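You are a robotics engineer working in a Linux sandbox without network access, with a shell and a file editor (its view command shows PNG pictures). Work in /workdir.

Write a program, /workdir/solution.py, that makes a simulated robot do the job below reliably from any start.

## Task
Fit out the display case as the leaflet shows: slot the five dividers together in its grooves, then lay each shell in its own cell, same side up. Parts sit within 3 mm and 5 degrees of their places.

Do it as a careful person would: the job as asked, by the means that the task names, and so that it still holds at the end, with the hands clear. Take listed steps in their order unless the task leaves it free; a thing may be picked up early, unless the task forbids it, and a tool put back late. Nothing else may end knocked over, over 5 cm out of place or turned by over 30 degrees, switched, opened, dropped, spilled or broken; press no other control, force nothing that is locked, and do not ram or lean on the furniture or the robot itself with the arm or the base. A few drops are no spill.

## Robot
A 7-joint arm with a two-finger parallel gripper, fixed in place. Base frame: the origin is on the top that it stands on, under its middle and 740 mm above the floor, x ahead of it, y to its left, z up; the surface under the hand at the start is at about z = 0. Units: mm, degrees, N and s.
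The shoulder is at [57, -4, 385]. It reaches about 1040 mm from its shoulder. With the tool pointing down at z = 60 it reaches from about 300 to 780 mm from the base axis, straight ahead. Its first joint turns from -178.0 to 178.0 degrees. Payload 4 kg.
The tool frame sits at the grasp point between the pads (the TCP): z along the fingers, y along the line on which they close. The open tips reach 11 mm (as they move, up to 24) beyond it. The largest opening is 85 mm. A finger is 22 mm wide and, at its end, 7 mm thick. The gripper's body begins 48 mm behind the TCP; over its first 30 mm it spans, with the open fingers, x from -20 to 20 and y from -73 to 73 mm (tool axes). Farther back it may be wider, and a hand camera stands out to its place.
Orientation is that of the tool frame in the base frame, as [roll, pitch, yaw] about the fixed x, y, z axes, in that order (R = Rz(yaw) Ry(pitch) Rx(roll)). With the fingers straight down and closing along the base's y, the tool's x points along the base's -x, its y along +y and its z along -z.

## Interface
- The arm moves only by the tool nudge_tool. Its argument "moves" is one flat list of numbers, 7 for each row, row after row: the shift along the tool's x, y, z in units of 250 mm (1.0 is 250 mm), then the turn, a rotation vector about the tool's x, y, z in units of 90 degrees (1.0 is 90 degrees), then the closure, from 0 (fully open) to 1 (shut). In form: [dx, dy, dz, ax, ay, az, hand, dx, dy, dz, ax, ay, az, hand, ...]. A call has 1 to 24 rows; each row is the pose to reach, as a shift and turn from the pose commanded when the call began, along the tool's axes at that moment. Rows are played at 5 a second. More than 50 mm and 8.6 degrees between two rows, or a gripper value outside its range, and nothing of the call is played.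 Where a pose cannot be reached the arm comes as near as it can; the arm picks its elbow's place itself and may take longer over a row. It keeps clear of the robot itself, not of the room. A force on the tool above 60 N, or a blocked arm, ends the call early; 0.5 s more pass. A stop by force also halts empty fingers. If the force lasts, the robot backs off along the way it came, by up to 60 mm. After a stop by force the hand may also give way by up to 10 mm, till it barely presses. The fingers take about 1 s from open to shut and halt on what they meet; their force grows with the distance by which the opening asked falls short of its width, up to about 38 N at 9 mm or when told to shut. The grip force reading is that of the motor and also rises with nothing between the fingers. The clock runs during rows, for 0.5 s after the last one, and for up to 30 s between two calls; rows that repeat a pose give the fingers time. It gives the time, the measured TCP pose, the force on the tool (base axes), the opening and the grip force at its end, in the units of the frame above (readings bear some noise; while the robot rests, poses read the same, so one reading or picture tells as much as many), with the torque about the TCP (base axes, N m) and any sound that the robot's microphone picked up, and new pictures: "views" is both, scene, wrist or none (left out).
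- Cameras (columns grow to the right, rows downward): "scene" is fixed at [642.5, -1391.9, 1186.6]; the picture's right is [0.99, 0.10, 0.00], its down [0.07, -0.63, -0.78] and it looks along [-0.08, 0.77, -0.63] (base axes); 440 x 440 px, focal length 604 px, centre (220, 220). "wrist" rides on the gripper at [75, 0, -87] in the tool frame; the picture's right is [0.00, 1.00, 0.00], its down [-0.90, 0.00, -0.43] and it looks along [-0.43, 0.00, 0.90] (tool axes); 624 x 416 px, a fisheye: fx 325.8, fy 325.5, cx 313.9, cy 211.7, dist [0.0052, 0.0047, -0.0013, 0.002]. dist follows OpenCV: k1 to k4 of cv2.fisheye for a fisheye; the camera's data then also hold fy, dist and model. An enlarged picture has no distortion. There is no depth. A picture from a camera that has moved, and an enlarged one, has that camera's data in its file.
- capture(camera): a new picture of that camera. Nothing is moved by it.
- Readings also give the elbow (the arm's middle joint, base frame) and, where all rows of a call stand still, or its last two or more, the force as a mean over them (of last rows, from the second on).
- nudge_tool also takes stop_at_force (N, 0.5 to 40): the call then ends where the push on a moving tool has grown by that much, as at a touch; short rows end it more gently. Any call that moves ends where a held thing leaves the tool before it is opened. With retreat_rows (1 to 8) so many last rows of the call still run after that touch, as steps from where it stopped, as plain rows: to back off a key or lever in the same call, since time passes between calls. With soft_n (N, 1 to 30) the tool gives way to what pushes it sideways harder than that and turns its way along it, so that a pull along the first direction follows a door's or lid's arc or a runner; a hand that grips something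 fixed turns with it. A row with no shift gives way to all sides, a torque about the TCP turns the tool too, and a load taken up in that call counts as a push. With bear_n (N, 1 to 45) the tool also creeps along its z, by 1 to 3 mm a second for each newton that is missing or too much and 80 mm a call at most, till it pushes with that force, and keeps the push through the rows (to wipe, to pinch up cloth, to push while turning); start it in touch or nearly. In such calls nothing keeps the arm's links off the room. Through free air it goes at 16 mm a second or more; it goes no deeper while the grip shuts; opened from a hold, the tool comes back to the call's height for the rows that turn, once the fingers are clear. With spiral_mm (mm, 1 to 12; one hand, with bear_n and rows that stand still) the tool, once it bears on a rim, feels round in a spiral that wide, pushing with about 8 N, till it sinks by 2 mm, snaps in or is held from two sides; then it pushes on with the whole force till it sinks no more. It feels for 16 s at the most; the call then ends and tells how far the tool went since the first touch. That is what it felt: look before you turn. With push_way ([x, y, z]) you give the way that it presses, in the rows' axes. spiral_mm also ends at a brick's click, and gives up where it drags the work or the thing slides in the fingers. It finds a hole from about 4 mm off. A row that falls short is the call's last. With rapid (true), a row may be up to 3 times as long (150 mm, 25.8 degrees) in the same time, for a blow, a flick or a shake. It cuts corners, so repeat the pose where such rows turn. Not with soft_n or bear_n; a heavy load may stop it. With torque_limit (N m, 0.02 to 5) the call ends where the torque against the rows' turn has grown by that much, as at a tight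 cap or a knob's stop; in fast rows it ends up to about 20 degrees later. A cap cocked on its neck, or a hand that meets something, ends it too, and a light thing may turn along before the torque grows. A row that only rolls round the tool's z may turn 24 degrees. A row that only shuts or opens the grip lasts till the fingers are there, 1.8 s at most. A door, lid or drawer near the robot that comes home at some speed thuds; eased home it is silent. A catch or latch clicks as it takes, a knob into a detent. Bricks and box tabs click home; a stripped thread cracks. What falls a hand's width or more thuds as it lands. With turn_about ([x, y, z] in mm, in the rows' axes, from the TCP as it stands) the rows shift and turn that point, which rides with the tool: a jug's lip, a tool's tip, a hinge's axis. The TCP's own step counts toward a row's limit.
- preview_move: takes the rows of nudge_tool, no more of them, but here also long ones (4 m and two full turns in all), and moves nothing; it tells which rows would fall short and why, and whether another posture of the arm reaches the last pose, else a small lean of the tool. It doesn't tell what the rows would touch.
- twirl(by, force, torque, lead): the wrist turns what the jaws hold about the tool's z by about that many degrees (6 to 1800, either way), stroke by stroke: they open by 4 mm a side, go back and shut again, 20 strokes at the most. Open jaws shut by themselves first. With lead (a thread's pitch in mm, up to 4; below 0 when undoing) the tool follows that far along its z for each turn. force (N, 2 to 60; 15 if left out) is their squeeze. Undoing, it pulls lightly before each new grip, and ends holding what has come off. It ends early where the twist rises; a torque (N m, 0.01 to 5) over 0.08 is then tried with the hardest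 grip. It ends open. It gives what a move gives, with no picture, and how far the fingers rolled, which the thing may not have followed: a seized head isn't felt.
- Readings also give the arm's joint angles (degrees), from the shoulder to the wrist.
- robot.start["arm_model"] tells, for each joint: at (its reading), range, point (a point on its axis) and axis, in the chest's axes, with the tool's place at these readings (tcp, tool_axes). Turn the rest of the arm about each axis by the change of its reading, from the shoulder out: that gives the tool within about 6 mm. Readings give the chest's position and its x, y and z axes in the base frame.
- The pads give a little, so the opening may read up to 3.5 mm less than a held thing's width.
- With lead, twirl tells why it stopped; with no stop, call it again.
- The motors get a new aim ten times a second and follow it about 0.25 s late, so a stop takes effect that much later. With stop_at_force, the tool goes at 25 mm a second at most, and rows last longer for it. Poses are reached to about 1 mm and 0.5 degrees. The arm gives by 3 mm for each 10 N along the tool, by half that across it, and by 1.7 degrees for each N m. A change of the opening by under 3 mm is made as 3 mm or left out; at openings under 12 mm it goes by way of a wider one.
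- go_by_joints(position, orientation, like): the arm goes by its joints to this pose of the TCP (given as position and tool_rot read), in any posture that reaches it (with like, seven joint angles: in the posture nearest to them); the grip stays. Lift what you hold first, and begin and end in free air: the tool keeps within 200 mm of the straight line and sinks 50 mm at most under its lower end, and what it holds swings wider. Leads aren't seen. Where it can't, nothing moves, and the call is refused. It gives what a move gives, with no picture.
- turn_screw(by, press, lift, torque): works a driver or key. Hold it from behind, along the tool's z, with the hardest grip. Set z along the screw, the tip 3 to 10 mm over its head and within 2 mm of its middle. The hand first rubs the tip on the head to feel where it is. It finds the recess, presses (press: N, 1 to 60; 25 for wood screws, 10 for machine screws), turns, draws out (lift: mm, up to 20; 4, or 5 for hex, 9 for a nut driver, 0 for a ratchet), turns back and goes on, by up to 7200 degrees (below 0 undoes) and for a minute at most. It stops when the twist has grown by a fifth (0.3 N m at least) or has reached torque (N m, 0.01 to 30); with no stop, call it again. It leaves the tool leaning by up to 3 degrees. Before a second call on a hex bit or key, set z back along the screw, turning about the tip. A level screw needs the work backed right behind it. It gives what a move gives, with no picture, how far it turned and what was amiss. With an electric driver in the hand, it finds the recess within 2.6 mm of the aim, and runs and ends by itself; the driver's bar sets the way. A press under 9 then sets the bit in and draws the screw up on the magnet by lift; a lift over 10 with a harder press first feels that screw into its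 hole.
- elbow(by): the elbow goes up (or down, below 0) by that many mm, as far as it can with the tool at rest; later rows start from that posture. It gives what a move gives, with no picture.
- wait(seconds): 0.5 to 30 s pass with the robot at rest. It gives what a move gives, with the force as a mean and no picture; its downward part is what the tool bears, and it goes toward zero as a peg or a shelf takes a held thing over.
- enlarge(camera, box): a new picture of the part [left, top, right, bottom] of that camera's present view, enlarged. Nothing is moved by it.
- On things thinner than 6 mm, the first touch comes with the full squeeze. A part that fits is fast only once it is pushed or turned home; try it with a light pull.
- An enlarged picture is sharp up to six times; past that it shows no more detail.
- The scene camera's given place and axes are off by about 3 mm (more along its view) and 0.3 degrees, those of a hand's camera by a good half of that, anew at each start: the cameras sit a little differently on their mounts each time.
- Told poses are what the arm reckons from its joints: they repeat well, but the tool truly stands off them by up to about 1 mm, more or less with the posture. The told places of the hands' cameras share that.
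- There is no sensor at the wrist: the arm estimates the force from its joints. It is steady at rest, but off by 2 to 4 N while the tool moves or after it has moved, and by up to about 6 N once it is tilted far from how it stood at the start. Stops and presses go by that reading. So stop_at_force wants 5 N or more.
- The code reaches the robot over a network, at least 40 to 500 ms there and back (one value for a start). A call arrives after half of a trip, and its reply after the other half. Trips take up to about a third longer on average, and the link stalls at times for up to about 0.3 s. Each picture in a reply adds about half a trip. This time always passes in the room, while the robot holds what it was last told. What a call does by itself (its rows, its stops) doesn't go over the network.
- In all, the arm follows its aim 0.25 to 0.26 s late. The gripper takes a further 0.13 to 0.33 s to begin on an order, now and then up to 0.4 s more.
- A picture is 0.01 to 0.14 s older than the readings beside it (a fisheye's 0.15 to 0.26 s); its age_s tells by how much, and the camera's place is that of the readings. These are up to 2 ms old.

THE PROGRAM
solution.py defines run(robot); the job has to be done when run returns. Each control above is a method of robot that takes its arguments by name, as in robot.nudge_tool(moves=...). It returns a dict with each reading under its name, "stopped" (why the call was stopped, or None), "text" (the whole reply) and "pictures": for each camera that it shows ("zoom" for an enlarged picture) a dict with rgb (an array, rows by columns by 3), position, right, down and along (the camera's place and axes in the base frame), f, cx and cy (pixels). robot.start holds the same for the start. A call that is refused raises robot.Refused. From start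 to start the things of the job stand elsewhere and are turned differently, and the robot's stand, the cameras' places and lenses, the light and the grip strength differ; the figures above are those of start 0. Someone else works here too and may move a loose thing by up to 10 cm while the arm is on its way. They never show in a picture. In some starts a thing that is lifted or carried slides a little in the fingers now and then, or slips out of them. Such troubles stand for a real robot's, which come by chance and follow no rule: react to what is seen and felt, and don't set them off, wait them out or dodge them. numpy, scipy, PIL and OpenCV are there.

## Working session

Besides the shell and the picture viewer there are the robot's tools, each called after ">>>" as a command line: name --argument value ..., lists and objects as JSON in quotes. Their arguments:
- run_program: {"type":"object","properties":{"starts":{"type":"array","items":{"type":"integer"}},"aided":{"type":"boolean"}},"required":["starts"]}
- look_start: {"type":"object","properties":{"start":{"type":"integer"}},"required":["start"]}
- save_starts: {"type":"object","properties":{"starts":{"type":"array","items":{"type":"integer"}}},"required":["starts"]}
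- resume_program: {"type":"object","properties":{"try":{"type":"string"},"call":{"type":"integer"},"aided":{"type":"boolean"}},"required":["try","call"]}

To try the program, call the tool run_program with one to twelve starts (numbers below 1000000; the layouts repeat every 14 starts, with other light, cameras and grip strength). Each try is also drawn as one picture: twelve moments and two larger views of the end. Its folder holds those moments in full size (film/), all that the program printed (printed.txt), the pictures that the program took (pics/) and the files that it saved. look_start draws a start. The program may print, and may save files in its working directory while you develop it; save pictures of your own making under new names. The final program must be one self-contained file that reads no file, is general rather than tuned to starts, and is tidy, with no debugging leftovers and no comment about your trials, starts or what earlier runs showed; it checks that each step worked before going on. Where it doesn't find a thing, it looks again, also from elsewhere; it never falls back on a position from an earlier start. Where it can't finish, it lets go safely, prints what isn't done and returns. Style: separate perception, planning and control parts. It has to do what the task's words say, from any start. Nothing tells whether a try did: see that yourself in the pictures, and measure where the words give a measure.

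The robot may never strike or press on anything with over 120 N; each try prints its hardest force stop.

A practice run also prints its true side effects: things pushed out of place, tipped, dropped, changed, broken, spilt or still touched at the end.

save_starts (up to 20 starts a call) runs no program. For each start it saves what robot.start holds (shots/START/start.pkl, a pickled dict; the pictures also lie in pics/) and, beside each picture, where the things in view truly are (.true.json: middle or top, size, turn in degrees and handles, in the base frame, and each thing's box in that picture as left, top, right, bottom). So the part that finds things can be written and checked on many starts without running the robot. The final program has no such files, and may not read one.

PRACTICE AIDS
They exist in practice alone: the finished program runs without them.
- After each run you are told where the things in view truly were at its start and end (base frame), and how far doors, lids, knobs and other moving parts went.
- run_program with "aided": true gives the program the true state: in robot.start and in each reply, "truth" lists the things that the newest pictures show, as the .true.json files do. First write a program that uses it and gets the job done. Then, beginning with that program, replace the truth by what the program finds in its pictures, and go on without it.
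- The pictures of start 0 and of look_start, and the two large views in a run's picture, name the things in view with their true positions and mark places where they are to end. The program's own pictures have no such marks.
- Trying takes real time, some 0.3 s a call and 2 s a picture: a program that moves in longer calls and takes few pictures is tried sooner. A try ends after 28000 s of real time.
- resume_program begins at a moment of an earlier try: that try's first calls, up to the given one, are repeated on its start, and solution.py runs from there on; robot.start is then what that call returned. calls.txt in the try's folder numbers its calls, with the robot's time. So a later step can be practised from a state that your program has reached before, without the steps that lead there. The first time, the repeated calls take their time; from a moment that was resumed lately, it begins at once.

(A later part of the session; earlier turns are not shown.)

```bash
cd /workdir; cat src/40_plan.py src/50_arm.py
```

```text
# ---------------------------------------------------------------------------------------------
# Planning: the hand
# ---------------------------------------------------------------------------------------------

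FIRST_JOINT_AXIS = np.array([60.0, 0.0, 0.0])
SHOULDER = np.array([60.0, 0.0, 385.0])
WRIST = np.array([0.0, 0.0, -309.5])  # in tool axes
EASY_STRETCH = (275.0, 712.0)  # from the shoulder to the wrist
EASY_RADIUS = 500.0

# Balls that enclose the hand and the wrist, in tool axes: x, y, z and radius.
HAND_BALLS = np.array([[*CAMERA_OFFSET, 40.0], [0.0, 50.0, -60.0, 30.0], [0.0, -50.0, -60.0, 30.0],
                       [0.0, 0.0, -150.0, 55.0], [0.0, 0.0, -300.0, 70.0]])


def camera_over(point, height, heading, lean=CAMERA_PITCH):
    hand = Pose.hand([0.0, 0.0, 0.0], heading, lean)
    return hand.shifted(np.array([point[0], point[1], height]) - hand.world(CAMERA_OFFSET))


def fingertips_at(point, heading, lean, opening):
    """The hand with the lowest corners of its fingertips at the height of `point`, about that point."""
    middle = point + PAD_WIDTH / 2 * abs(np.sin(np.radians(lean))) * UP
    return Pose.hand(middle, heading, lean) * Pose([0.0, 0.0, -tip_depth(opening)])


def viewpoints(point, height, case, lean):
    """Hand poses with the camera above `point` and the hand away from the leaflet, easy ones first.

    Later ones look from further out or further in, for a point that is too near or too far.
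    """
    radial = (point - FIRST_JOINT_AXIS) * [1, 1, 0]
    toward_easy = np.sign(EASY_RADIUS - np.linalg.norm(radial)) * direction(bearing(radial))
    for shift in (0.0, 50.0, 100.0, 160.0):
        hands = [camera_over(point + shift * toward_easy, height, case.yaw + heading, lean)
                 for heading in (-90, -50, -130, -10, -170)]
        yield from sorted(hands, key=lambda hand: abs(np.hypot(*(hand.at - FIRST_JOINT_AXIS)[:2]) - EASY_RADIUS))


def last_joint(hand):
    """Roughly the angle of the wrist's last joint."""
    return wrap(180.0 - bearing(hand.at - FIRST_JOINT_AXIS) + hand.heading)


def is_comfortable(hand):
    """True while the elbow is neither stretched nor folded, so that the hand follows its aim."""
    return EASY_STRETCH[0] < np.linalg.norm(hand.world(WRIST) - SHOULDER) < EASY_STRETCH[1]


def clear_of_leaflet(hand, leaflet):
    return np.all(leaflet.local(hand.world(HAND_BALLS[:, :3]))[:, 1] + HAND_BALLS[:, 3] < 0.0)


def finger_clearance(hand, opening, obstacles):
    """Least gap between the room that the fingers sweep as they shut and the obstacle points that they reach below."""
    x, y, z = hand.local(obstacles).T
    gaps = [np.maximum(np.abs(x) - half_width, np.abs(y) - opening / 2 - thickness)[tip_depth(opening) - z > start]
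            for start, half_width, thickness in FINGER_PARTS]
    return np.min(np.concatenate(gaps), initial=20.0)


def room_to_open(hand, width, obstacles):
    """An opening that shares the room about a thing between both sides of the fingers; None if there is too little."""
    for gap in (8.0, 5.0, 3.5, 2.5, 1.75, 1.0):
        if finger_clearance(hand, width + 2 * gap, obstacles) > 0.5 * (gap - 1.0):
            return width + 2 * gap
    return None


# ---------------------------------------------------------------------------------------------
# Planning: dividers
# ---------------------------------------------------------------------------------------------

# Heights of a divider's lower edge above the floor.
ENTERED, ABOVE_CLIPS, ABOVE_ALL = 12.0, 28.0, 80.0

CROSSINGS = tuple(np.array([u * CELL_PITCH, v * CELL_PITCH / 2, DIVIDER_TOP])
                  for u, v in ((-1, 1), (-1, -1), (0, -1), (0, 1), (1, 1), (1, -1)))

# On the table before the case a divider stands for a new grip.
REGRIP_PLACE = Pose([0.0, -185.0, DIVIDER_HEIGHT])
# Seen from its seat, a short divider stands here on the long ones, with no notch over another.
SQUARING_PLACE = Pose([16.0, 12.0, DIVIDER_HEIGHT])

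# Grips as (place along the divider, lean). With a fitting grip the camera sees the divider's end.
FITTING_GRIPS = {LONG: ((-35.0, 15.0), (-35.0, 20.0), (-25.0, 25.0)), SHORT: ((-5.0, 12.0), (-5.0, 20.0))}
FETCHING_GRIPS = ((0.0, 20.0), (0.0, 30.0), (30.0, 25.0), (52.0, 20.0), (60.0, 25.0), (70.0, 30.0), (78.0, 30.0),
                  (78.0, 35.0), (78.0, 45.0), (84.0, 55.0))
DRAW = 20.0  # for a divider that is taken by its end, beside the mounting plate

# A flat divider is laid on the front panel with one end jutting out, and taken there by its faces.
OVERHANG, SIDE_GRIP_ELEVATION = 42.0, 28.0


def divider_grip(frame, place, lean):
    """Away from the middle the fingers stay above the rack's clips."""
    depth = 16.0 if abs(place) < 40.0 else 13.0
    return fingertips_at(frame.world([place, 0.0, -depth]), frame.yaw, lean, DIVIDER_THICKNESS)


def sidestep(frame, length):
    """The shortest level shift that takes a divider well out from under the robot's mounting plate."""
    points = frame.world(segment((-length / 2, 0.0, 0.0), (length / 2, 0.0, 0.0)))
    shifts = (size * direction(angle) for size in np.arange(0.0, 400.0, 5.0) for angle in (0.0, 45.0, 90.0))
    return next(shift for shift in shifts if np.all(np.any(np.abs(points + shift)[:, :2] > PLATE_CORNER + 35.0, axis=1)))


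def way_down(hand, frame, length, draw):
    """Hand poses from high above a divider down to `hand`; backward, they lift it and `draw` it along a little."""
    drawn = draw * direction(hand.heading)
    aside = hand.shifted(drawn + sidestep(frame.shifted(drawn), length))
    return [aside.raised(ABOVE_ALL), aside.raised(ABOVE_CLIPS + 6.0), hand.shifted(drawn).raised(ABOVE_CLIPS), hand]


def squared_in_jaws(hold):
    """A divider's frame in the hand once the jaws have pressed flat on its faces or on its edges."""
    middle = hold * MIDDLE
    along = middle.axes[:, 0] * [1, 0, 1]
    along /= np.linalg.norm(along)
    across = np.array([[0.0, 1.0, 0.0], np.cross(along, [0.0, 1.0, 0.0])])
    face = max([*across, *-across], key=lambda axis: axis @ middle.axes[:, 1])
    return Pose(middle.at * [1, 0, 1], np.column_stack([along, face, np.cross(along, face)])) * MIDDLE.inverse()


def stray_grips(frame, length, leaflet, obstacles):
    """Grips from above on a divider in any posture, as (hand, opening), the best first."""
    centre_line = Pose((frame * MIDDLE).at, turn("ZY", [frame.yaw, -np.degrees(np.arcsin(frame.axes[2, 0]))]))
    width, height = np.abs(centre_line.axes.T @ frame.axes)[1:, 1:] @ (DIVIDER_THICKNESS, DIVIDER_HEIGHT)
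    depth = 3.0 if is_upright(frame) else height / 2 + 3.0
    beside = obstacles[np.abs(centre_line.local(obstacles)[:, 1]) > width / 2 - 3.0]
    places = np.linspace(14.0 - length / 2, length / 2 - 14.0, 29)
    choices = sorted(product(places, (0.0, 15.0, 30.0, 45.0)), key=lambda each: abs(each[0]) + 2.0 * each[1])
    for least_gap, (place, lean) in product((5.0, 1.75), choices):
        grip = fingertips_at(np.array([place, 0.0, -depth]), 0.0, lean, width)
        for hand in sorted((centre_line * grip, centre_line * END_FOR_END * grip), key=lambda h: abs(last_joint(h))):
            if is_comfortable(hand) and clear_of_leaflet(hand, leaflet):
                opening = room_to_open(hand, width, beside)
                if opening and opening >= width + 2 * least_gap:
                    yield hand, opening


def on_panel(case, length, end):
    """A flat divider's frame on the front panel, with its top to the front and x toward the jutting `end` (1 or -1)."""
    half, face, top = FRONT_PANEL
    middle = [end * (half + OVERHANG - length / 2), (face - CASE_OUTSIDE[1]) / 2, top + DIVIDER_THICKNESS / 2]
    return case * Pose(middle, turn("x", 90.0) @ turn("z", 90.0 - 90.0 * end)) * MIDDLE.inverse()


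def side_grip(frame, length, heading):
    """The hand that comes from the front, slanting, to take the jutting end of a divider on the panel.

    Also gives the divider's frame once the jaws have rolled it to that slant.
    """
    slanted = rolled(frame, -SIDE_GRIP_ELEVATION * np.sign(frame.axes[2, 1])).raised(4.0)
    return slanted * fingertips_at(np.array([length / 2 - 16.0, 0.0, -19.0]), heading, 0.0, DIVIDER_THICKNESS), slanted


def level_hands(place, hold):
    """Hand poses that point down and put a held divider at `place`, one way round or the other."""
    hands = [side * hold.inverse() for side in (place, place * END_FOR_END)]
    return [hand for hand in hands if hand.axes[2, 2] < -0.65]


def stirring(hand, depth):
    """Poses that sink by `depth` in widening circles, so that an end caught on a wall passes over its groove."""
    return [hand.shifted((0.8 + 1.4 * t) * direction(1260.0 * t) - t * depth * UP)
            for t in np.linspace(0.0, 1.0, 22)] + [hand.raised(-depth)]


def misalignment(frame, seat, length):
    """A divider's error along its seat, across it, and by its turn at the ends."""
    error = seat.inverse() * frame
    return np.abs([error.at[0], error.at[1], np.radians(wrap(error.yaw, 180.0)) * length / 2])


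def is_in_grooves(frame, seat, length, proud):
    """True if both ends of the divider are in the grooves or clips of `seat`, and no more than `proud` above it."""
    along, across, ends = misalignment(frame, seat, length)
    highest = seat.local(frame.world([[-length / 2, 0.0, 0.0], [length / 2, 0.0, 0.0]]))[:, 2].max()
    return is_upright(frame) and along < 8.0 and across + ends < 3.0 and highest < proud


# ---------------------------------------------------------------------------------------------
# Planning: shells
# ---------------------------------------------------------------------------------------------

FINGERTIP_HEIGHT = FLOOR + 2.5
SHELL_LEANS = (0.0, 10.0, 14.0, 18.0, 26.0, 34.0)


@dataclass(frozen=True)
class ShellGrip:
    """The hand's pose in the shell's frame, and the shell's width between the jaws."""
    hand: Pose
    width: float


def shell_grip(shell, angle, heading, lean):
    """A grip that closes along `angle` in the shell's frame; `heading` is square to that."""
    points = shell.outline[0]
    closing, along = direction(angle), direction(angle + 90.0)
    extent = points @ closing
    middle = closing * (extent.max() + extent.min()) / 2 + along * np.mean(points @ along)
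    width = np.ptp(extent)
    return ShellGrip(fingertips_at(middle + (FINGERTIP_HEIGHT - shell.level) * UP, heading, lean, width), width)


def shell_grips(shell, frame, goal, leaflet, obstacles):
    """Grips whose fingers fit both where the shell lies and where it is to go, the steadiest first."""
    for twist in sorted(np.arange(-84.0, 91.0, 6.0), key=abs):
        angle = shell.grip + twist
        for lean in SHELL_LEANS:
            grips = [shell_grip(shell, angle, angle + side, signed) for side in (-90.0, 90.0) for signed in {lean, -lean}]
            for grip in sorted(grips, key=lambda g: max(abs(last_joint(end * g.hand)) for end in (frame, goal))):
                if all(is_comfortable(hand) and clear_of_leaflet(hand, leaflet) and room_to_open(hand, grip.width, obstacles)
                       for hand in (frame * grip.hand, goal * grip.hand)):
                    yield grip


def relay_places(frame, tray, taken):
    """Free places on the tray for a shell that no one grip can bring to its cell, the easiest to reach first."""
    points = [tray.world([u, v, frame.at[2]]) for u, v in product((-60.0, -30.0, 0.0), np.arange(-90.0, 91.0, 30.0))]
    for point in sorted(points, key=lambda each: abs(np.hypot(*(each - FIRST_JOINT_AXIS)[:2]) - EASY_RADIUS)):
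        if all(np.linalg.norm(point - other.at) > 48.0 for other in taken):
            yield Pose(point, frame.axes)


# ---------------------------------------------------------------------------------------------
# Control: the arm
# ---------------------------------------------------------------------------------------------

ROWS_PER_CALL = 24
ROW_TURN = 8.0


class Failure(Exception):
    """A step did not work out."""


def between(start, goal, swing, stride):
    """Poses from `start` to `goal`, a row apart; the hand turns about the vertical by `swing`."""
    rest = Rotation.from_matrix(turn("z", -swing) @ goal.axes @ start.axes.T).as_rotvec(degrees=True)
    shift = goal.at - start.at
    count = max(1, int(np.ceil(max(np.linalg.norm(shift) / stride, np.hypot(swing, np.linalg.norm(rest)) / ROW_TURN))))
    return [Pose(start.at + t * shift,
                 turn("z", t * swing) @ Rotation.from_rotvec(t * rest, degrees=True).as_matrix() @ start.axes)
            for t in np.arange(1, count + 1) / count]


class Arm:
    """Moves the hand through poses and takes pictures. `aim` is the commanded pose, `pose` the measured.

    `cramped` tells that the arm has fallen short of a pose in its present posture.
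    """

    def __init__(self, robot):
        self.robot = robot
        self.mount, self.cramped = np.zeros(6), False
        self._read(robot.start)
        self.aim = self.pose
        self.closure = float(np.clip(1.0 - self.opening / FULL_OPENING, 0.0, 1.0))

    def _read(self, reply):
        self.pose = Pose(reply["position"], turn("xyz", reply["tool_rot"]))
        self.opening = reply["gripper_width"]
        self.force = np.array(reply["wrist_force"], float)
        self.joints = np.array(reply["joint angles"], float)

    @property
    def is_holding(self):
        return self.opening > FULL_OPENING * (1.0 - self.closure) + 2.5

    def _rows(self, poses):
        rows = []
        for pose in poses:
            step = self.aim.inverse() * pose
            rows += [*step.at / 250.0, *Rotation.from_matrix(step.axes).as_rotvec(degrees=True) / 90.0, self.closure]
        return [float(number) for number in rows]

    def follow(self, poses, **options):
        """Plays the poses as rows; False if a touch or the arm's reach ended them early."""
        for first in range(0, len(poses), ROWS_PER_CALL):
            part = poses[first:first + ROWS_PER_CALL]
            reply = self.robot.nudge_tool(moves=self._rows(part), views="none", **options)
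            self._read(reply)
            fell_short = "out of reach" in reply["text"]
            if reply["stopped"] or fell_short:
                print('  STOP', (reply['stopped'] or 'REACH')[:110], self.pose.at, part[-1].at.round(1), self.joints)  #D
                self.aim, self.cramped = self.pose, self.cramped or fell_short
                return False
            self.aim = part[-1]
        return True

    def line(self, goal, stride=45.0, **options):
        return self.follow(between(self.aim, goal, wrap(goal.heading - self.aim.heading), stride), **options)

    def route(self, goals, stride=45.0):
        """Poses through the goals. Wide turns are made upright, the way that keeps the last joint in range."""
        poses, last = [], self.aim
        wrist = self.joints[6] + self.joints[4] * np.cos(np.radians(self.joints[5]))
        for goal in goals:
            wrist -= wrap(bearing(goal.at - FIRST_JOINT_AXIS) - bearing(last.at - FIRST_JOINT_AXIS))
            swing = wrap(goal.heading - last.heading)
            if abs(wrist + swing) > 180.0 and abs(swing) > 20.0:
                swing -= 360.0 * np.sign(wrist + swing)
            if abs(swing) > 100.0:
                first, second = (Pose.hand(last.at + t * (goal.at - last.at), last.heading + t * swing) for t in (0.2, 0.8))
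                poses += between(last, first, 0.2 * swing, stride) + between(first, second, 0.6 * swing, stride)
                poses += between(second, goal, 0.2 * swing, stride)
            else:
                poses += between(last, goal, swing, stride)
            last, wrist = goal, wrist + swing
        return poses

    def can_reach(self, goals):
        poses = self.route(goals)
        every = int(np.ceil(len(poses) / ROWS_PER_CALL))
        try:
            reply = self.robot.preview_move(moves=self._rows(poses[::-1][::every][::-1]))
        except self.robot.Refused:
            return False
        return "every row is in reach" in reply["text"]

    def travel(self, goals, stride=45.0):
        """Goes through free air by way of the goals and comes to rest."""
        if not self.follow(self.route(goals, stride) + goals[-1:]):
            raise Failure("the arm stopped on its way")
        if np.linalg.norm(self.pose.at - self.aim.at) > 2.0:
            print('  resync', (self.pose.at - self.aim.at).round(1))  #D
            self.aim = self.pose

    def travel_to_first(self, goals):
        """Goes to the first of the goals that is in reach."""
        for goal in goals:
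            if self.can_reach([goal]):
                return self.travel([goal])
        raise Failure("no place to look from is in reach")

    def rise_to(self, height):
        if self.aim.at[2] < height - 1.0:
            self.line(self.aim.raised(height - self.aim.at[2]), 25.0)

    def feel_to(self, goal, force=8.0, stride=8.0):
        """Goes straight to the goal, slowly; False if it met something first."""
        start, way = self.aim.at, goal.at - self.aim.at
        if self.line(goal, stride, stop_at_force=force):
            return True
        on_line = start + way * ((self.pose.at - start) @ way) / max(way @ way, 1e-6)
        if np.linalg.norm(on_line - self.pose.at) < 3.0:
            self.aim = Pose(on_line, goal.axes)
        return False

    def lower_to(self, goal, near, force=8.0, stride=8.0):
        """Feels its way down; True if it ends within `near` of the goal.

        The force estimate wavers, so a stop higher up counts only when the next push gets no further.
        """
        last_stop = np.inf
        while not (self.feel_to(goal, force, stride) or self.pose.at[2] < goal.at[2] + near):
            if self.pose.at[2] > last_stop - 1.5:
                return False
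            last_stop = self.pose.at[2]
        return True

    def touch_down(self, goal, near, gap=1.2):
        """Feels its way down, and stays `gap` above what it touches; True if it ends within `near` of the goal."""
        arrived = self.lower_to(goal, near, stride=4.0)
        if self.pose.at[2] > goal.at[2] + 0.7:
            self.line(self.aim.raised(self.pose.at[2] + gap - self.aim.at[2]))
        return arrived

    def unfold_to(self, goal):
        """Goes to a goal high in free air by the joints, into a posture with the elbow up."""
        like = [bearing(goal.at - FIRST_JOINT_AXIS), 25.0, 0.0, 95.0, 0.0, 60.0, float(last_joint(goal))]
        orientation = Rotation.from_matrix(goal.axes).as_euler("xyz", degrees=True)
        try:
            self._read(self.robot.go_by_joints(position=goal.at.tolist(), orientation=orientation.tolist(), like=like))
        except self.robot.Refused as refusal:
            raise Failure("the arm can't get back above the case") from refusal
        self.aim = goal if np.linalg.norm(self.pose.at - goal.at) < 2.0 else self.pose
        self.cramped = False

    def raise_elbow(self):
        try:
            self._read(self.robot.elbow(by=150.0))
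        except self.robot.Refused:
            pass

    def open_to(self, opening):
        self.closure = float(np.clip(1.0 - opening / FULL_OPENING, 0.0, 1.0))
        self.follow([self.aim] * 3)

    def look(self):
        reply = self.robot.capture(camera="wrist")
        return View(reply["pictures"]["wrist"], self.pose, self.opening).remounted(self.mount)

    def look_closer(self, view, point, radius):
        """An enlarged picture of what lies within `radius` of `point` in the present view."""
        middle, half = view.pixels(point), radius / view.footprint(point)
        size = np.array(view.rgb.shape[1::-1])
        box = np.concatenate([np.clip(middle - half, 0, size - 20), np.clip(middle + half, 20, size)])
        reply = self.robot.enlarge(camera="wrist", box=[int(side) for side in box])
        return View(reply["pictures"]["zoom"], self.pose, self.opening).remounted(self.mount)

    def look_from_room(self):
        return View(self.robot.capture(camera="scene")["pictures"]["scene"])
```

```bash
cd /workdir; cat src/60_bench.py src/90_run.py; cat src/80_shells.py
```

```text
# ---------------------------------------------------------------------------------------------
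# Control: keeping track of the case, the rack and the tray
# ---------------------------------------------------------------------------------------------

CLEAR_HEIGHT = 100.0
HUB_HEIGHT = 150.0
TURNING_HEIGHT = 220.0  # for turning with a divider in the hand
PARKING_HEIGHT = 320.0
OVERVIEW_HEIGHT = 470.0


class Bench:
    """Knows where the big things stand, and looks for them again when a picture disagrees."""

    def __init__(self, arm):
        self.arm = arm
        self.case = self.rack = self.tray = self.leaflet = self.felt = None
        self.racked, self.seated = set(DIVIDERS), set()

    def blocks(self):
        return (fixed_blocks(self.case, self.rack, self.tray)
                + [divider.block(self.rack * divider.slot) for divider in self.racked]
                + [divider.block(self.case * divider.seat) for divider in self.seated])

    def obstacles(self):
        return np.vstack([block.top for block in self.blocks()])

    def survey(self):
        self.arm.rise_to(360.0)
        self.arm.open_to(FULL_OPENING)
        for _ in range(4):
            try:
                self._find_case_anywhere()
                self.overview(may_reverse=True)
                return self._calibrate()
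            except Failure as failure:
                print(f"survey: {failure}")
                self.arm.rise_to(360.0)
        raise Failure("the case can't be made out")

    def _find_case_anywhere(self):
        """Looks with the scene camera, then with the hand camera all round the arm's front."""
        score, case = find_fixture(self.arm.look_from_room(), CASE, [300.0, 0.0], 650.0)
        for azimuth in (0.0, 45.0, 90.0, -45.0, -90.0):
            if score > 0.5:
                break
            middle = FIRST_JOINT_AXIS + 450.0 * direction(azimuth)
            self.arm.travel([camera_over(middle, OVERVIEW_HEIGHT + 50.0, azimuth + 180.0, 10.0)])
            score, case = find_fixture(self.arm.look(), CASE, middle, 350.0)
        if score <= 0.5:
            raise Failure("the case is nowhere to be seen")
        self.case = case

    def overview(self, may_reverse=False):
        """Finds everything anew from high above the case."""
        arm = self.arm
        arm.rise_to(CLEAR_HEIGHT)
        set_back = -40.0 if arm.opening > 70.0 else -100.0
        for aside in (0.0, -70.0, 70.0):
            hand = camera_over(self.case.world([aside, set_back, 0.0]), OVERVIEW_HEIGHT, self.case.yaw - 90.0)
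            if not arm.can_reach([hand]):
                self.park()
            arm.travel([hand])
            view = arm.look()
            score, case = find_fixture(view, CASE, self.case.at, 160.0)
            case, support = fit_edges(view, case if may_reverse else self._facing_as_case(case), case_edges, 4.0)
            if score > 0.3 and support > ENOUGH_SUPPORT:
                break
            print('overview failed', score, support)  #D
        else:
            raise Failure("the case can't be made out from above")
        self.case = case
        _, colours, valid = view.plan(case, (300.0, 300.0), 6.0)
        self.felt = felt_tones(tones(colours), valid)
        self.rack, self.tray = (self._facing_as_case(find_fixture(view, fixture, case.world([u, 0.0, 0.0]), 200.0)[1])
                                for fixture, u in ((RACK, -330.0), (TRAY, 330.0)))
        self.refit_rack(view)
        self.leaflet = find_leaflet(view, case, self.felt)
        print('overview', round(score, 2), round(support, 2), *[(*p.at[:2].round().tolist(), round(p.yaw, 1)) for p in (self.case, self.rack, self.tray, case.inverse() * self.leaflet)])  #D

    def _facing_as_case(self, frame):
        return Pose.flat(*frame.at[:2], self.case.yaw + wrap(frame.yaw - self.case.yaw, 180.0))

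    def _calibrate(self):
        """Finds the hand camera's mount from four views of the case."""
        views = []
        for heading, lean, height in ((90.0, 0.0, 170.0), (180.0, 0.0, 150.0), (-90.0, 0.0, 170.0), (-45.0, 25.0, 130.0)):
            self.arm.travel([Pose.hand(self.case.at + height * UP, self.case.yaw + heading, lean)])
            views.append(self.arm.look())
        mount, case, support = fit_mount(views, self.case)
        if support < 0.75:
            raise Failure("the views of the case disagree")
        self.arm.mount, self.case = mount, case

    def refit_case(self, view, doubt, held=False):
        """Brings the case's frame up to date; False if the case is not about where it was."""
        case, support = fit_edges(view, self.case, case_edges, doubt, held)
        print('   case', (self.case.inverse() * case).at[:2].round(2), round(wrap(case.yaw - self.case.yaw), 2), round(support, 2))  #D
        if support > ENOUGH_SUPPORT:
            self.case = case
        return support > ENOUGH_SUPPORT

    def refit_rack(self, view):
        """The same for the rack, whose rim is often partly hidden."""
        rack, support = fit_edges(view, self.rack, rack_edges, 4.0)
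        print('   rack', (self.rack.inverse() * rack).at[:2].round(2), round(wrap(rack.yaw - self.rack.yaw), 2), round(support, 2))  #D
        if support > ENOUGH_SUPPORT:
            self.rack = rack
        return support > 0.5 * ENOUGH_SUPPORT

    def look_down_at(self, point, height, lean=10.0):
        self.arm.rise_to(CLEAR_HEIGHT - 25.0)
        self.arm.travel_to_first(viewpoints(point, height, self.case, lean))
        return self.arm.look()

    def find_stray(self, divider, near):
        """The frame of a divider that lies about `near`, or else about the rack, the case or the table before it."""
        def wood_map(point, height, plane, half_size):
            view = self.look_down_at(point, height, CAMERA_PITCH)
            return WoodMap(view, plane, half_size, self.felt, self.leaflet, self.blocks())

        self.overview()
        for centre in (near, self.rack.at, self.case.at, self.case.world(REGRIP_PLACE.at)):
            bar = find_bar(wood_map(centre, 400.0, Pose([*centre[:2], STRAY_LEVEL]), (300.0, 300.0)), divider.length, 150.0)
            print('   bar', centre.round(), bar and (bar.at.round(), round(bar.yaw)))  #D
            if bar is None:
                continue
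            middle = bar.shifted(sidestep(bar, 0.0))
            frame = fit_stray([wood_map(middle.world([0.0, side, 0.0]), 300.0, bar, (divider.length / 2 + 50.0, 60.0))
                               for side in (-90.0, 0.0, 90.0)], divider)
            if frame is not None:
                return frame
        raise Failure("it is nowhere to be seen")

    def go_to_hub(self, heading, height=HUB_HEIGHT):
        """Brings the hand upright above the case's front half, with the elbow up."""
        self.arm.rise_to(height - (HUB_HEIGHT - CLEAR_HEIGHT))
        hub = Pose.hand(self.case.world([0.0, -60.0, height]), heading)
        if self.arm.cramped or not self.arm.can_reach([hub]):
            self.park()
        self.arm.travel([hub])
        self.arm.raise_elbow()

    def park(self):
        """Brings the hand high above the case and the arm into its plainest posture."""
        self.arm.rise_to(PARKING_HEIGHT)
        self.arm.unfold_to(Pose.hand(self.case.world([0.0, -40.0, PARKING_HEIGHT]), self.case.yaw - 90.0))
        print('   parked', self.arm.joints)  #D

    def set_down_load(self):
        """Sets down on the table whatever is still held."""
        arm = self.arm
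        if arm.is_holding and self.case is not None:
            arm.rise_to(CLEAR_HEIGHT + 10.0)
            alongside = arm.aim.swung(wrap(self.case.yaw - arm.aim.heading, 180.0), arm.aim.at)
            low = Pose(self.case.world(REGRIP_PLACE.at), alongside.axes)
            arm.follow(arm.route([low.raised(arm.aim.at[2] - low.at[2])]))
            arm.touch_down(arm.aim.raised(low.at[2] - arm.aim.at[2]), 0.0, 0.0)
            arm.open_to(arm.opening + 16.0)


# ---------------------------------------------------------------------------------------------
# The job
# ---------------------------------------------------------------------------------------------

def fit_out(bench, undone):
    """Does the job, striking each finished part from the list `undone`."""
    bench.survey()
    for divider in DIVIDERS:
        if not DividerFitter(bench, divider).fit():
            return
        undone.remove(divider.name)
    if not press_crossings(bench):
        undone.append("pressing the dividers flush")
    bench.arm.rise_to(CLEAR_HEIGHT)
    bench.arm.open_to(FULL_OPENING)
    astray = ShellLayer(bench).lay_all()
    for shell in set(SHELLS) - set(astray):
        undone.remove(shell.name)


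def run(robot):
    bench = Bench(Arm(robot))
    undone = [part.name for part in DIVIDERS + SHELLS]
    try:
        fit_out(bench, undone)
    except (Failure, robot.Refused) as failure:
        print(f"giving up: {failure}")
    finally:
        bench.set_down_load()
        bench.arm.rise_to(PARKING_HEIGHT)
    print("not done: " + ", ".join(undone) if undone else "done")


# ---------------------------------------------------------------------------------------------
# Control: shells
# ---------------------------------------------------------------------------------------------

SEARCH_HEIGHT, SEARCH_SPAN = 330.0, 160.0
INSPECTION_HEIGHT = 190.0
SHELL_LIFT, SHELL_CLEARANCE, NUDGE_LIFT = 45.0, 26.0, 4.0
SQUEEZE = 9.0

# Errors (shift, turn) that pass right after a shell is laid, and in a later check.
AIMED, PASSABLE = (1.5, 2.2), (2.2, 3.5)


class ShellLayer:
    """Lays the shells in their cells. `laid` holds those last seen or let go there, `loose` the frames of the others."""

    def __init__(self, bench):
        self.bench, self.arm = bench, bench.arm
        self.laid, self.loose = set(), {}
        self.carried = 0

    def lay_all(self):
        """Goes over all shells until a round finds each in its place; gives those that are not."""
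        self.bench.overview()
        for tolerance in (AIMED, PASSABLE, PASSABLE, PASSABLE):
            before = self.carried
            astray = [shell for shell in SHELLS if not self._lay(shell, tolerance)]
            if self.carried == before:
                break
        return astray

    def _lay(self, shell, tolerance):
        """Looks at the shell and moves it until it lies in its place."""
        let_go = None
        for tries_left in range(5, -1, -1):
            try:
                frame, goal = self._locate(shell), self._goal(shell)
                shift, twist = np.linalg.norm(frame.at - goal.at), abs(wrap(frame.yaw - goal.yaw))
                if shift < 30: print('SHELL', shell.name, (goal.inverse() * frame).at[:2].round(1), round(wrap(frame.yaw - goal.yaw), 1))  #D
                limit = tolerance if tries_left > 1 else PASSABLE
                if shift < limit[0] and twist < limit[1]:
                    return True
                if tries_left == 0 or self._cell_is_taken(shell):
                    return False
                if let_go and shift < 6.0 and twist < 20.0:
                    let_go = self._nudge(shell, frame, ShellGrip(frame.inverse() * let_go.hand, let_go.width))
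                else:
                    let_go = self._move(shell, frame)
            except Failure as failure:
                print(f"{shell.name}: {failure}")
                let_go = None
                self._recover()
        return False

    def _recover(self):
        try:
            self.bench.set_down_load()
            self.bench.go_to_hub(self.bench.case.yaw - 90.0)
            self.arm.open_to(FULL_OPENING)
            self.bench.overview()
        except Failure as failure:
            print(f"looking again: {failure}")

    def _goal(self, shell):
        return self.bench.case * shell.cell

    def _in_cell(self, shell, point):
        return np.abs(self._goal(shell).local(point)[:2]).max() < CELL_PITCH / 2

    def _note(self, shell, frame):
        """Records where a shell lies; None if that is not known."""
        self.laid.discard(shell)
        self.loose.pop(shell, None)
        if frame is not None and self._in_cell(shell, frame.at):
            self.laid.add(shell)
        elif frame is not None:
            self.loose[shell] = frame

    def _cell_is_taken(self, shell):
        return any(self._inspect(other, frame.at) for other, frame in list(self.loose.items())
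                   if other is not shell and self._in_cell(shell, frame.at))

    def _obstacles(self, shell):
        others = [frame.world(other.outline[0]) for other, frame in self.loose.items() if other is not shell]
        return np.vstack([self.bench.obstacles(), *others])

    def _inspect(self, shell, point):
        """The shell's exact frame if it lies at `point`, else None. In the case, the same view gives the case's frame."""
        bench = self.bench
        view = bench.look_down_at(point, INSPECTION_HEIGHT)
        if np.all(np.abs(bench.case.local(point)[:2]) < CASE_INSIDE) and not bench.refit_case(view, 1.5):
            raise Failure("the case is not where it was")
        frame = fit_shell(self.arm.look_closer(view, point, 36.0), shell, bench.felt, point)
        if frame is not None:
            frame = Pose.flat(*frame.at[:2], bench.case.yaw + wrap(frame.yaw - bench.case.yaw, shell.period), shell.level)
        self._note(shell, frame)
        return frame

    def _locate(self, shell):
        """Looks where the shell was, then round there, then over the tray, the case and the table before them."""
        bench = self.bench
        last = self._goal(shell) if shell in self.laid else self.loose.get(shell)
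        if last is not None:
            frame = self._inspect(shell, last.at)
            if frame is not None:
                return frame
            bench.overview()
        places = [bench.tray.at, bench.case.at] + [bench.case.world([u, -200.0, 0.0]) for u in (250.0, 50.0)]
        avoid = bench.obstacles()
        for centre in ([last.at] if last else []) + places:
            view = bench.look_down_at(centre, SEARCH_HEIGHT)
            for _ in range(2):
                score, rough = self._search(view, centre, shell, avoid)
                frame = self._inspect(shell, rough.at) if score > 0.25 else None
                if frame is not None:
                    return frame
                avoid = np.vstack([avoid, rough.world(0.5 * shell.outline[0])])
        raise Failure("it is nowhere to be seen")

    def _search(self, view, centre, shell, avoid):
        """The best match of the shell in a wide view. Other shells that show clearly are noted on the way."""
        found = find_shells(view, self.bench.felt, centre, SEARCH_SPAN, self.bench.leaflet, avoid)
        print('  search', centre.round(), *[f'{s.name.split()[1]} {v[0]:.2f}' for s, v in found.items()])  #D
        for other, (score, frame) in found.items():
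            if other is not shell and other not in self.laid and score > (0.5 if other in self.loose else 0.36):
                self._note(other, frame)
        return found[shell]

    def _choose_grip(self, shell, frame, goal):
        self.arm.raise_elbow()
        for grip in islice(shell_grips(shell, frame, goal, self.bench.leaflet, self._obstacles(shell)), 30):
            pick, place = frame * grip.hand, goal * grip.hand
            if self.arm.can_reach([pick.raised(SHELL_LIFT), pick, pick.raised(SHELL_LIFT), place.raised(SHELL_LIFT), place]):
                print('   grip', shell.name, round(grip.hand.heading), round(np.degrees(np.arcsin(grip.hand.axes[2, 0]))), round(grip.width, 1))  #D
                return grip
        return None

    def _move(self, shell, frame):
        """Brings the shell into its cell, or else to a place from where that can be done."""
        grip = self._choose_grip(shell, frame, self._goal(shell))
        if grip:
            return self._carry(shell, frame, grip)
        for place in islice(relay_places(frame, self.bench.tray, self.loose.values()), 6):
            grip = self._choose_grip(shell, frame, place)
            if grip:
                print('   RELAY', place.at.round())  #D
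                self._pick(shell, frame, grip)
                self._put_aside(shell, place, grip)
                return None
        raise Failure("no grip is in reach")

    def _carry(self, shell, frame, grip):
        """Brings the shell into its cell; gives the grip as it stood in the room on letting go."""
        arm, bench = self.arm, self.bench
        self._pick(shell, frame, grip)
        try:
            arm.travel([arm.aim.raised(SHELL_LIFT)], 12.0)
            for _ in range(3):
                arm.travel([(self._goal(shell) * grip.hand).raised(SHELL_LIFT)])
                if bench.refit_case(arm.look(), 1.5):
                    hand = self._goal(shell) * grip.hand
                    arm.travel([hand.raised(SHELL_CLEARANCE)])
                    return self._set_down(shell, hand, grip)
                bench.overview()
            raise Failure("the case keeps moving")
        except Failure:
            self._put_aside(shell, frame, grip)
            raise

    def _nudge(self, shell, frame, grip):
        """Takes the shell just as it was let go, so that it doesn't turn in the jaws, and moves it by its error."""
        self._pick(shell, frame, grip)
        hand = self._goal(shell) * grip.hand
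        self.arm.travel([self.arm.aim.raised(NUDGE_LIFT), hand.raised(NUDGE_LIFT)], 4.0)
        return self._set_down(shell, hand, grip)

    def _pick(self, shell, frame, grip):
        arm, hand = self.arm, frame * grip.hand
        arm.open_to(room_to_open(hand, grip.width, self._obstacles(shell)) or grip.width + 2.0)
        arm.travel([hand.raised(SHELL_LIFT), hand.raised(SHELL_CLEARANCE)])
        if not arm.lower_to(hand, 3.0):
            self._note(shell, None)
            raise Failure("the fingers met something on their way down")
        arm.open_to(grip.width - SQUEEZE)
        self.carried += 1
        print('   gripped', round(arm.opening - grip.width, 1), arm.force, (arm.pose.at - hand.at).round(1), arm.joints)  #D
        if not arm.is_holding:
            raise Failure("the fingers missed it")

    def _set_down(self, shell, hand, grip):
        arm = self.arm
        arm.lower_to(hand.raised(-0.5), 2.0, 6.0)
        print('   placed', round(arm.opening - grip.width, 1), arm.force, (arm.pose.at - hand.at).round(1), arm.joints)  #D
        if not arm.is_holding:
            raise Failure("it has slipped out of the fingers")
        if arm.pose.at[2] > hand.at[2] + 10.0:
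            raise Failure("it met something on its way down")
        let_go = ShellGrip(Pose([*arm.pose.at[:2], hand.at[2]], hand.axes), grip.width)
        self._note(shell, hand * grip.hand.inverse())
        arm.open_to(min(room_to_open(hand, grip.width, self._obstacles(shell)) or grip.width + 2.0, grip.width + 7.0))
        arm.travel([hand.raised(SHELL_LIFT)], 12.0)
        return let_go

    def _put_aside(self, shell, frame, grip):
        """Lays a held shell down at `frame`; one that has fallen is to be sought below the hand."""
        arm, hand = self.arm, frame * grip.hand
        if arm.is_holding:
            arm.rise_to(hand.at[2] + SHELL_LIFT)
            arm.travel([hand.raised(SHELL_LIFT), hand.raised(SHELL_CLEARANCE)])
            self._set_down(shell, hand, grip)
        else:
            self._note(shell, Pose([*arm.pose.at[:2], shell.level]))
```

```bash
cd /workdir; cat src/70_dividers.py
```

```text
# ---------------------------------------------------------------------------------------------
# Control: dividers
# ---------------------------------------------------------------------------------------------

DIVIDER_OPENING = 17.0


class DividerFitter:
    """Brings one divider from the rack into its grooves.

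    It is in the hand (`hold` is its frame there), astray (about `lost_at`), on the table (`stood`) or in the rack.
    """

    def __init__(self, bench, divider):
        self.bench, self.arm, self.divider = bench, bench.arm, divider
        self.hold = self.lost_at = self.stood = None

    def fit(self):
        for _ in range(16):
            try:
                if self._holding():
                    self._put_down()
                elif self.lost_at is not None:
                    self._find()
                elif self._take():
                    self._insert()
            except Failure as failure:
                print(f"{self.divider.name}: {failure}")
            if self.divider in self.bench.seated:
                return True
        return False

    def _holding(self):
        if self.hold is not None and not self.arm.is_holding:
            self._lose((self.arm.pose * self.hold).at)
        return self.hold is not None

    def _lose(self, point):
        self.hold, self.lost_at = None, point
        self.bench.racked.discard(self.divider)

    def _grip(self, frame):
        self.arm.open_to(0.0)
        self.hold, self.lost_at = squared_in_jaws(self.arm.pose.inverse() * frame), None
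        self.bench.racked.discard(self.divider)

    def _let_go(self, gap):
        """Opens the jaws and rises. Until it is seen or known to stand, the divider counts as astray."""
        self._lose((self.arm.pose * self.hold).at)
        self.arm.open_to(self.arm.opening + 2 * gap)
        self.arm.travel([self.arm.aim.raised(ABOVE_ALL)], 20.0)

    def _lift(self, way):
        self.arm.travel(way[2:3], 10.0)
        self.arm.travel(way[1::-1], 25.0)
        if not self._holding():
            raise Failure("the fingers missed it")

    def _seat(self):
        return self.bench.case * self.divider.seat

    def _place(self):
        return self.stood or self.bench.rack * self.divider.slot

    def _way_down(self, frame, grip):
        return way_down(divider_grip(frame, *grip), frame, self.divider.length, DRAW if grip[0] >= 70.0 else 0.0)

    def _choose_grip(self):
        grips = FITTING_GRIPS[self.divider.length] + FETCHING_GRIPS
        for grip in sorted(grips, key=lambda each: not is_comfortable(divider_grip(self._place(), *each))):
            if self.arm.can_reach(self._way_down(self._place(), grip)):
                return grip
        raise Failure("it is out of reach")

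    def _take(self):
        """Lifts the divider from where it stands; True if the grip will do for fitting it."""
        arm, bench, length = self.arm, self.bench, self.divider.length
        bench.go_to_hub(self._place().yaw)
        arm.open_to(DIVIDER_OPENING)
        grip = self._choose_grip()
        print('DIVIDER', self.divider.name, grip, sidestep(self._place(), length).round())  #D
        arm.travel(self._way_down(self._place(), grip)[:1])
        view = arm.look()
        if not (self.stood or bench.refit_rack(view)):
            bench.go_to_hub(bench.rack.yaw)
            bench.overview()
            raise Failure("the rack is not where it was")
        frame, support = fit_divider(view, self._place(), length, 2.0)
        way = self._way_down(frame, grip)
        if support > 0.5:
            arm.travel(way[1:3])
            frame, support = fit_divider(arm.look(), frame, length, 1.5)
        print('   seen', (self._place().inverse() * frame).at.round(1), round(support, 2), arm.joints)  #D
        way = self._way_down(frame, grip)
        if support > 0.5 and arm.line(way[2]) and arm.lower_to(way[3], 2.0):
            self._grip(frame)
            self._lift(way)
            return grip in FITTING_GRIPS[length]
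        self._lose(frame.at)
        if arm.aim.at[2] < way[1].at[2]:
            arm.travel(way[2::-1], 25.0)
        raise Failure("it doesn't stand where it did")

    def _find(self):
        """Looks for the divider and takes it, unless it has fallen into its own grooves or its own clips."""
        bench, length = self.bench, self.divider.length
        bench.go_to_hub(bench.case.yaw - 90.0)
        self.arm.open_to(FULL_OPENING)
        frame = bench.find_stray(self.divider, self.lost_at)
        print('STRAY', (frame * MIDDLE).at.round(1), round(frame.yaw, 1), frame.axes[2].round(2))  #D
        slot = bench.rack * self.divider.slot
        slot = slot * Pose([slot.local(frame.at)[0], 0.0, 0.0])
        if is_in_grooves(frame, self._seat(), length, DIVIDER_HEIGHT if length == SHORT else ENTERED):
            bench.seated.add(self.divider)
        elif is_in_grooves(frame, slot, length, 5.0):
            self.stood, self.lost_at = slot, None
        else:
            self.lost_at = frame.at
            self._fetch_stray(frame)

    def _fetch_stray(self, frame):
        arm, bench, length = self.arm, self.bench, self.divider.length
        bench.go_to_hub(bench.case.yaw - 90.0)
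        grips = list(islice(stray_grips(frame, length, bench.leaflet, bench.obstacles()), 120))
        for draw, (hand, opening) in product((0.0, DRAW), grips):
            way = way_down(hand, frame, length, draw)
            if arm.can_reach(way):
                break
        else:
            raise Failure("the fingers can't get at it")
        print('   stray grip', frame.local(hand.at).round(), round(opening, 1))  #D
        arm.open_to(opening)
        arm.travel(way[:3])
        if not arm.touch_down(hand, 8.0):
            arm.travel(way[2::-1], 25.0)
            raise Failure("the fingers met something on their way down")
        self._grip(frame)
        print('   stray gripped', arm.opening, arm.force, (arm.pose.at - hand.at).round(1))  #D
        self._lift(way)

    def _put_down(self):
        """Puts the held divider where it can be taken with a better grip."""
        by_faces = abs(self.hold.axes[1, 1]) > 0.5
        if by_faces != (self.arm.opening < 2 * DIVIDER_THICKNESS):
            self._lay_flat()
        elif by_faces:
            self._stand_on_table()
        else:
            self._turn_upright()

    def _carry_to(self, hands):
        """Brings the hand to the easiest of these poses, and lowers the held divider till it rests."""
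        arm = self.arm
        hand = min(hands, key=lambda each: (not is_comfortable(each), abs(wrap(each.heading - arm.aim.heading))))
        arm.rise_to(CLEAR_HEIGHT + 10.0)
        arm.raise_elbow()
        way = [hand.raised(CLEAR_HEIGHT + 10.0 - hand.at[2])]
        if arm.cramped or abs(wrap(hand.heading - arm.aim.heading)) > 40.0 or not arm.can_reach(way + [hand]):
            self.bench.go_to_hub(hand.heading, TURNING_HEIGHT)
            way.insert(0, hand.raised(TURNING_HEIGHT - hand.at[2]))
        arm.travel(way)
        if not self.bench.refit_case(arm.look(), 2.0):
            self.bench.overview()
            raise Failure("the case is not where it was")
        arm.travel([hand.raised(15.0)])
        if not arm.touch_down(hand.raised(-6.0), 18.0, 0.0):
            raise Failure("it met something on its way down")
        print('   rested', (arm.pose.at - hand.at).round(1), arm.force)  #D

    def _stand_on_table(self):
        place = self.bench.case * REGRIP_PLACE
        self._carry_to(level_hands(place, self.hold))
        self._let_go(6.0)
        self.stood, self.lost_at = place, None

    def _lay_flat(self):
        """For a divider that has rolled in the jaws: let go slanting, it comes to lie flat however it is held."""
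        places = [rolled(self.bench.case * REGRIP_PLACE, roll) for roll in (35.0, 125.0)]
        self._carry_to([hand for place in places for hand in level_hands(place, self.hold)])
        self._let_go(15.0)

    def _turn_upright(self):
        """Lays the flat divider on the front panel and takes it again from the front, by its faces."""
        arm, bench, length = self.arm, self.bench, self.divider.length
        for end, heading in product((1, -1), (0.0, 180.0)):
            frame = on_panel(bench.case, length, end)
            hand, slanted = side_grip(frame, length, heading)
            way = [Pose.hand(hand.at + 100.0 * UP, hand.heading), hand * Pose([0.0, 0.0, -50.0])]
            if arm.can_reach(way + [hand]):
                break
        else:
            raise Failure("the front panel is out of reach")
        print('   panel', end, heading)  #D
        self._carry_to(level_hands(frame, self.hold))
        self._let_go(5.0)
        arm.open_to(32.0)
        arm.travel(way)
        if not arm.feel_to(hand):
            arm.travel(way[::-1])
            raise Failure("the fingers met something at the front panel")
        self._grip(slanted)
        print('   side gripped', arm.opening, arm.force, arm.joints)  #D
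        arm.travel([hand.raised(30.0)], 10.0)
        arm.travel(way[:1])

    def _measure(self, doubt):
        """Measures the case and the held divider in one picture; False if the case has been moved."""
        view, length = self.arm.look(), self.divider.length
        if not self.bench.refit_case(view, doubt, held=True):
            return False
        frame, support = fit_divider(view, self.arm.pose * self.hold, length, 0.5, ANY_CHANGE_OF_TONE)
        offset = end_offset(view, frame, length, 20.0)
        print('   held', ((self.arm.pose * self.hold).inverse() * frame).at.round(2), round(support, 2), offset)  #D
        if support < 0.6 or (offset is None and doubt < 1.0):
            raise Failure("it has shifted in the fingers")
        self.hold = self.arm.pose.inverse() * frame * Pose([offset or 0.0, 0.0, 0.0])
        return True

    def _hand_above_seat(self, height):
        return self._seat().raised(height) * self.hold.inverse()

    def _insert(self):
        arm, bench, divider = self.arm, self.bench, self.divider
        level = Pose.flat(*bench.case.at[:2], self._place().yaw, DIVIDER_TOP + ABOVE_ALL) * self.hold.inverse()
        arm.travel([level, self._hand_above_seat(ABOVE_ALL)])
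        for _ in range(3):
            if self._measure(2.0) and self._line_up():
                break
            bench.overview()
            arm.travel([self._hand_above_seat(ABOVE_ALL)])
        else:
            raise Failure("the case keeps moving")
        hand = arm.aim.raised(-divider.hover)
        if not self._enter_grooves(hand):
            print('   ROCK')  #D
            arm.follow(stirring(hand.raised(ENTERED), 6.0), stop_at_force=20.0)
        if not self._press_home(hand) and divider.length == LONG:
            arm.line(hand.raised(divider.hover + 10.0), 8.0)
            raise Failure("it didn't go into its grooves")
        self._let_go(5.0)
        frame, support = fit_divider(arm.look(), self._seat(), divider.length, 1.0)
        print('   seated', round(support, 2), misalignment(frame, self._seat(), divider.length).round(2))  #D
        if support < 0.5 or not is_in_grooves(frame, self._seat(), divider.length, ENTERED):
            raise Failure("it hasn't stayed in its grooves")
        bench.seated.add(divider)

    def _enter_grooves(self, hand):
        """Lowers it a little way into its grooves. An end that stays on a wall tips it in the fingers."""
        arm = self.arm
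        arrived = arm.lower_to(hand.raised(ENTERED), 2.5, 10.0, 4.0)
        arm.follow([arm.aim])
        offset = end_offset(arm.look(), arm.pose * self.hold, self.divider.length, 20.0)
        print('   entered', arrived, offset, (self._seat().inverse() * arm.pose * self.hold).at.round(1), arm.force)  #D
        return arrived and offset is not None and abs(offset) < 0.6

    def _press_home(self, hand):
        """False if it stays proud. The crossings grip a short divider, so lifting it would pull out the long ones."""
        arm = self.arm
        force = 20.0 if self.divider.length == SHORT else 10.0
        overshoot = 2.0 + 0.3 * force
        arm.lower_to(hand.raised(-overshoot), overshoot + 1.5, force, 4.0)
        height = self._seat().local((arm.pose * self.hold).at)[2]
        print('   DOWN', round(height, 1), misalignment(arm.pose * self.hold, self._seat(), self.divider.length).round(2), arm.force, arm.joints)  #D
        return height < 2.0

    def _square_up(self):
        """Stands a short divider across the long ones and takes it anew, for it may have sunk in the fingers."""
        arm, place = self.arm, self._seat() * SQUARING_PLACE
        hand = place * self.hold.inverse()
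        arm.travel([hand.raised(15.0)])
        if not arm.touch_down(hand.raised(-3.0), 15.0, 0.0):
            raise Failure("it met something above the case")
        print('   squared', (arm.pose.at - hand.at).round(1))  #D
        arm.open_to(DIVIDER_OPENING)
        arm.travel([hand])
        self._grip(place)
        arm.travel([hand.raised(4.0)])

    def _line_up(self):
        """Brings the divider just above its grooves and in line with them; False if the case has been moved."""
        arm, hover = self.arm, self.divider.hover
        if self.divider.length == SHORT:
            self._square_up()
        else:
            arm.travel([self._hand_above_seat(hover + 15.0)])
        if not arm.lower_to(self._hand_above_seat(hover), 1.0):
            raise Failure("it met something above the case")
        for _ in range(6):
            self._settle()
            if not self._measure(0.8):
                return False
            along, across, ends = misalignment(arm.pose * self.hold, self._seat(), self.divider.length)
            print('   error', round(along, 2), round(across, 2), round(ends, 2))  #D
            if along < 0.45 and across + ends < 0.4:
                break
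        return True

    def _settle(self):
        """The joints come to rest a little off their aim, so step away and back until they rest well."""
        arm, seat = self.arm, self._seat()
        wanted = goal = self._hand_above_seat(self.divider.hover)
        for step in range(10):
            along, across, ends = misalignment(arm.pose * self.hold, seat, self.divider.length)
            if along < 0.35 and across + ends < 0.3:
                return
            if step > 0:
                goal = goal.shifted(0.3 * (wanted.at - arm.pose.at) * [1, 1, 0])
            if step > 0 and ends > 0.2:
                goal = goal.swung(0.3 * wrap(wanted.heading - arm.pose.heading), goal.at)
            size = (1.4 + 0.15 * step) * (-1) ** step
            away = goal.swung(size, goal.at) if ends > 0.2 else goal.shifted(seat.axes @ [size, 0.8 * size, 0.0])
            if not arm.follow([away, goal, goal]):
                raise Failure("the arm stopped above the case")


def press_crossings(bench):
    """Presses every crossing flush; False if one stays proud."""
    arm = bench.arm
    for force in (15.0, 25.0, 40.0, 40.0):
        bench.go_to_hub(bench.case.yaw - 90.0)
        if not bench.refit_case(arm.look(), 2.0):
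            bench.overview()
        heights = [press(arm, bench.case, crossing, force) for crossing in CROSSINGS]
        if max(heights) < 1.5:
            return True
        for crossing, height in zip(CROSSINGS, heights):
            if height > 9.0:
                ease_in(arm, bench.case, crossing, height)
    return False


def press(arm, case, crossing, force):
    """Presses on a crossing with shut fingertips; gives the height by which it stays proud."""
    hand = fingertips_at(case.world(crossing), case.yaw - 90.0, 0.0, 0.0)
    if arm.closure < 1.0:
        arm.open_to(0.0)
    arm.travel([hand.raised(DIVIDER_HEIGHT + 3.0)])
    arm.lower_to(hand.raised(-2.0 - 0.3 * force), 3.5 + 0.3 * force, force, 3.0)
    print('   pressed', (arm.pose.at - hand.at).round(1), arm.force)  #D
    height = arm.pose.at[2] - hand.at[2]
    arm.travel([hand.raised(DIVIDER_HEIGHT + 3.0)])
    return height


def ease_in(arm, case, crossing, height):
    """Takes a short divider near an end that rests on the wall, and stirs that end into its groove."""
    hand = fingertips_at(case.world(crossing * [1, 2, 1]) + (height - 11.0) * UP, case.yaw - 90.0, 0.0, DIVIDER_THICKNESS)
    arm.open_to(DIVIDER_OPENING)
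    arm.travel([hand.raised(35.0)])
    if arm.lower_to(hand, 2.0):
        arm.open_to(0.0)
        arm.follow(stirring(hand.raised(-1.0), 3.0), stop_at_force=20.0)
        print('   eased', (arm.pose.at - hand.at).round(1), arm.force)  #D
        arm.open_to(DIVIDER_OPENING)
    arm.travel([hand.raised(35.0)])
```

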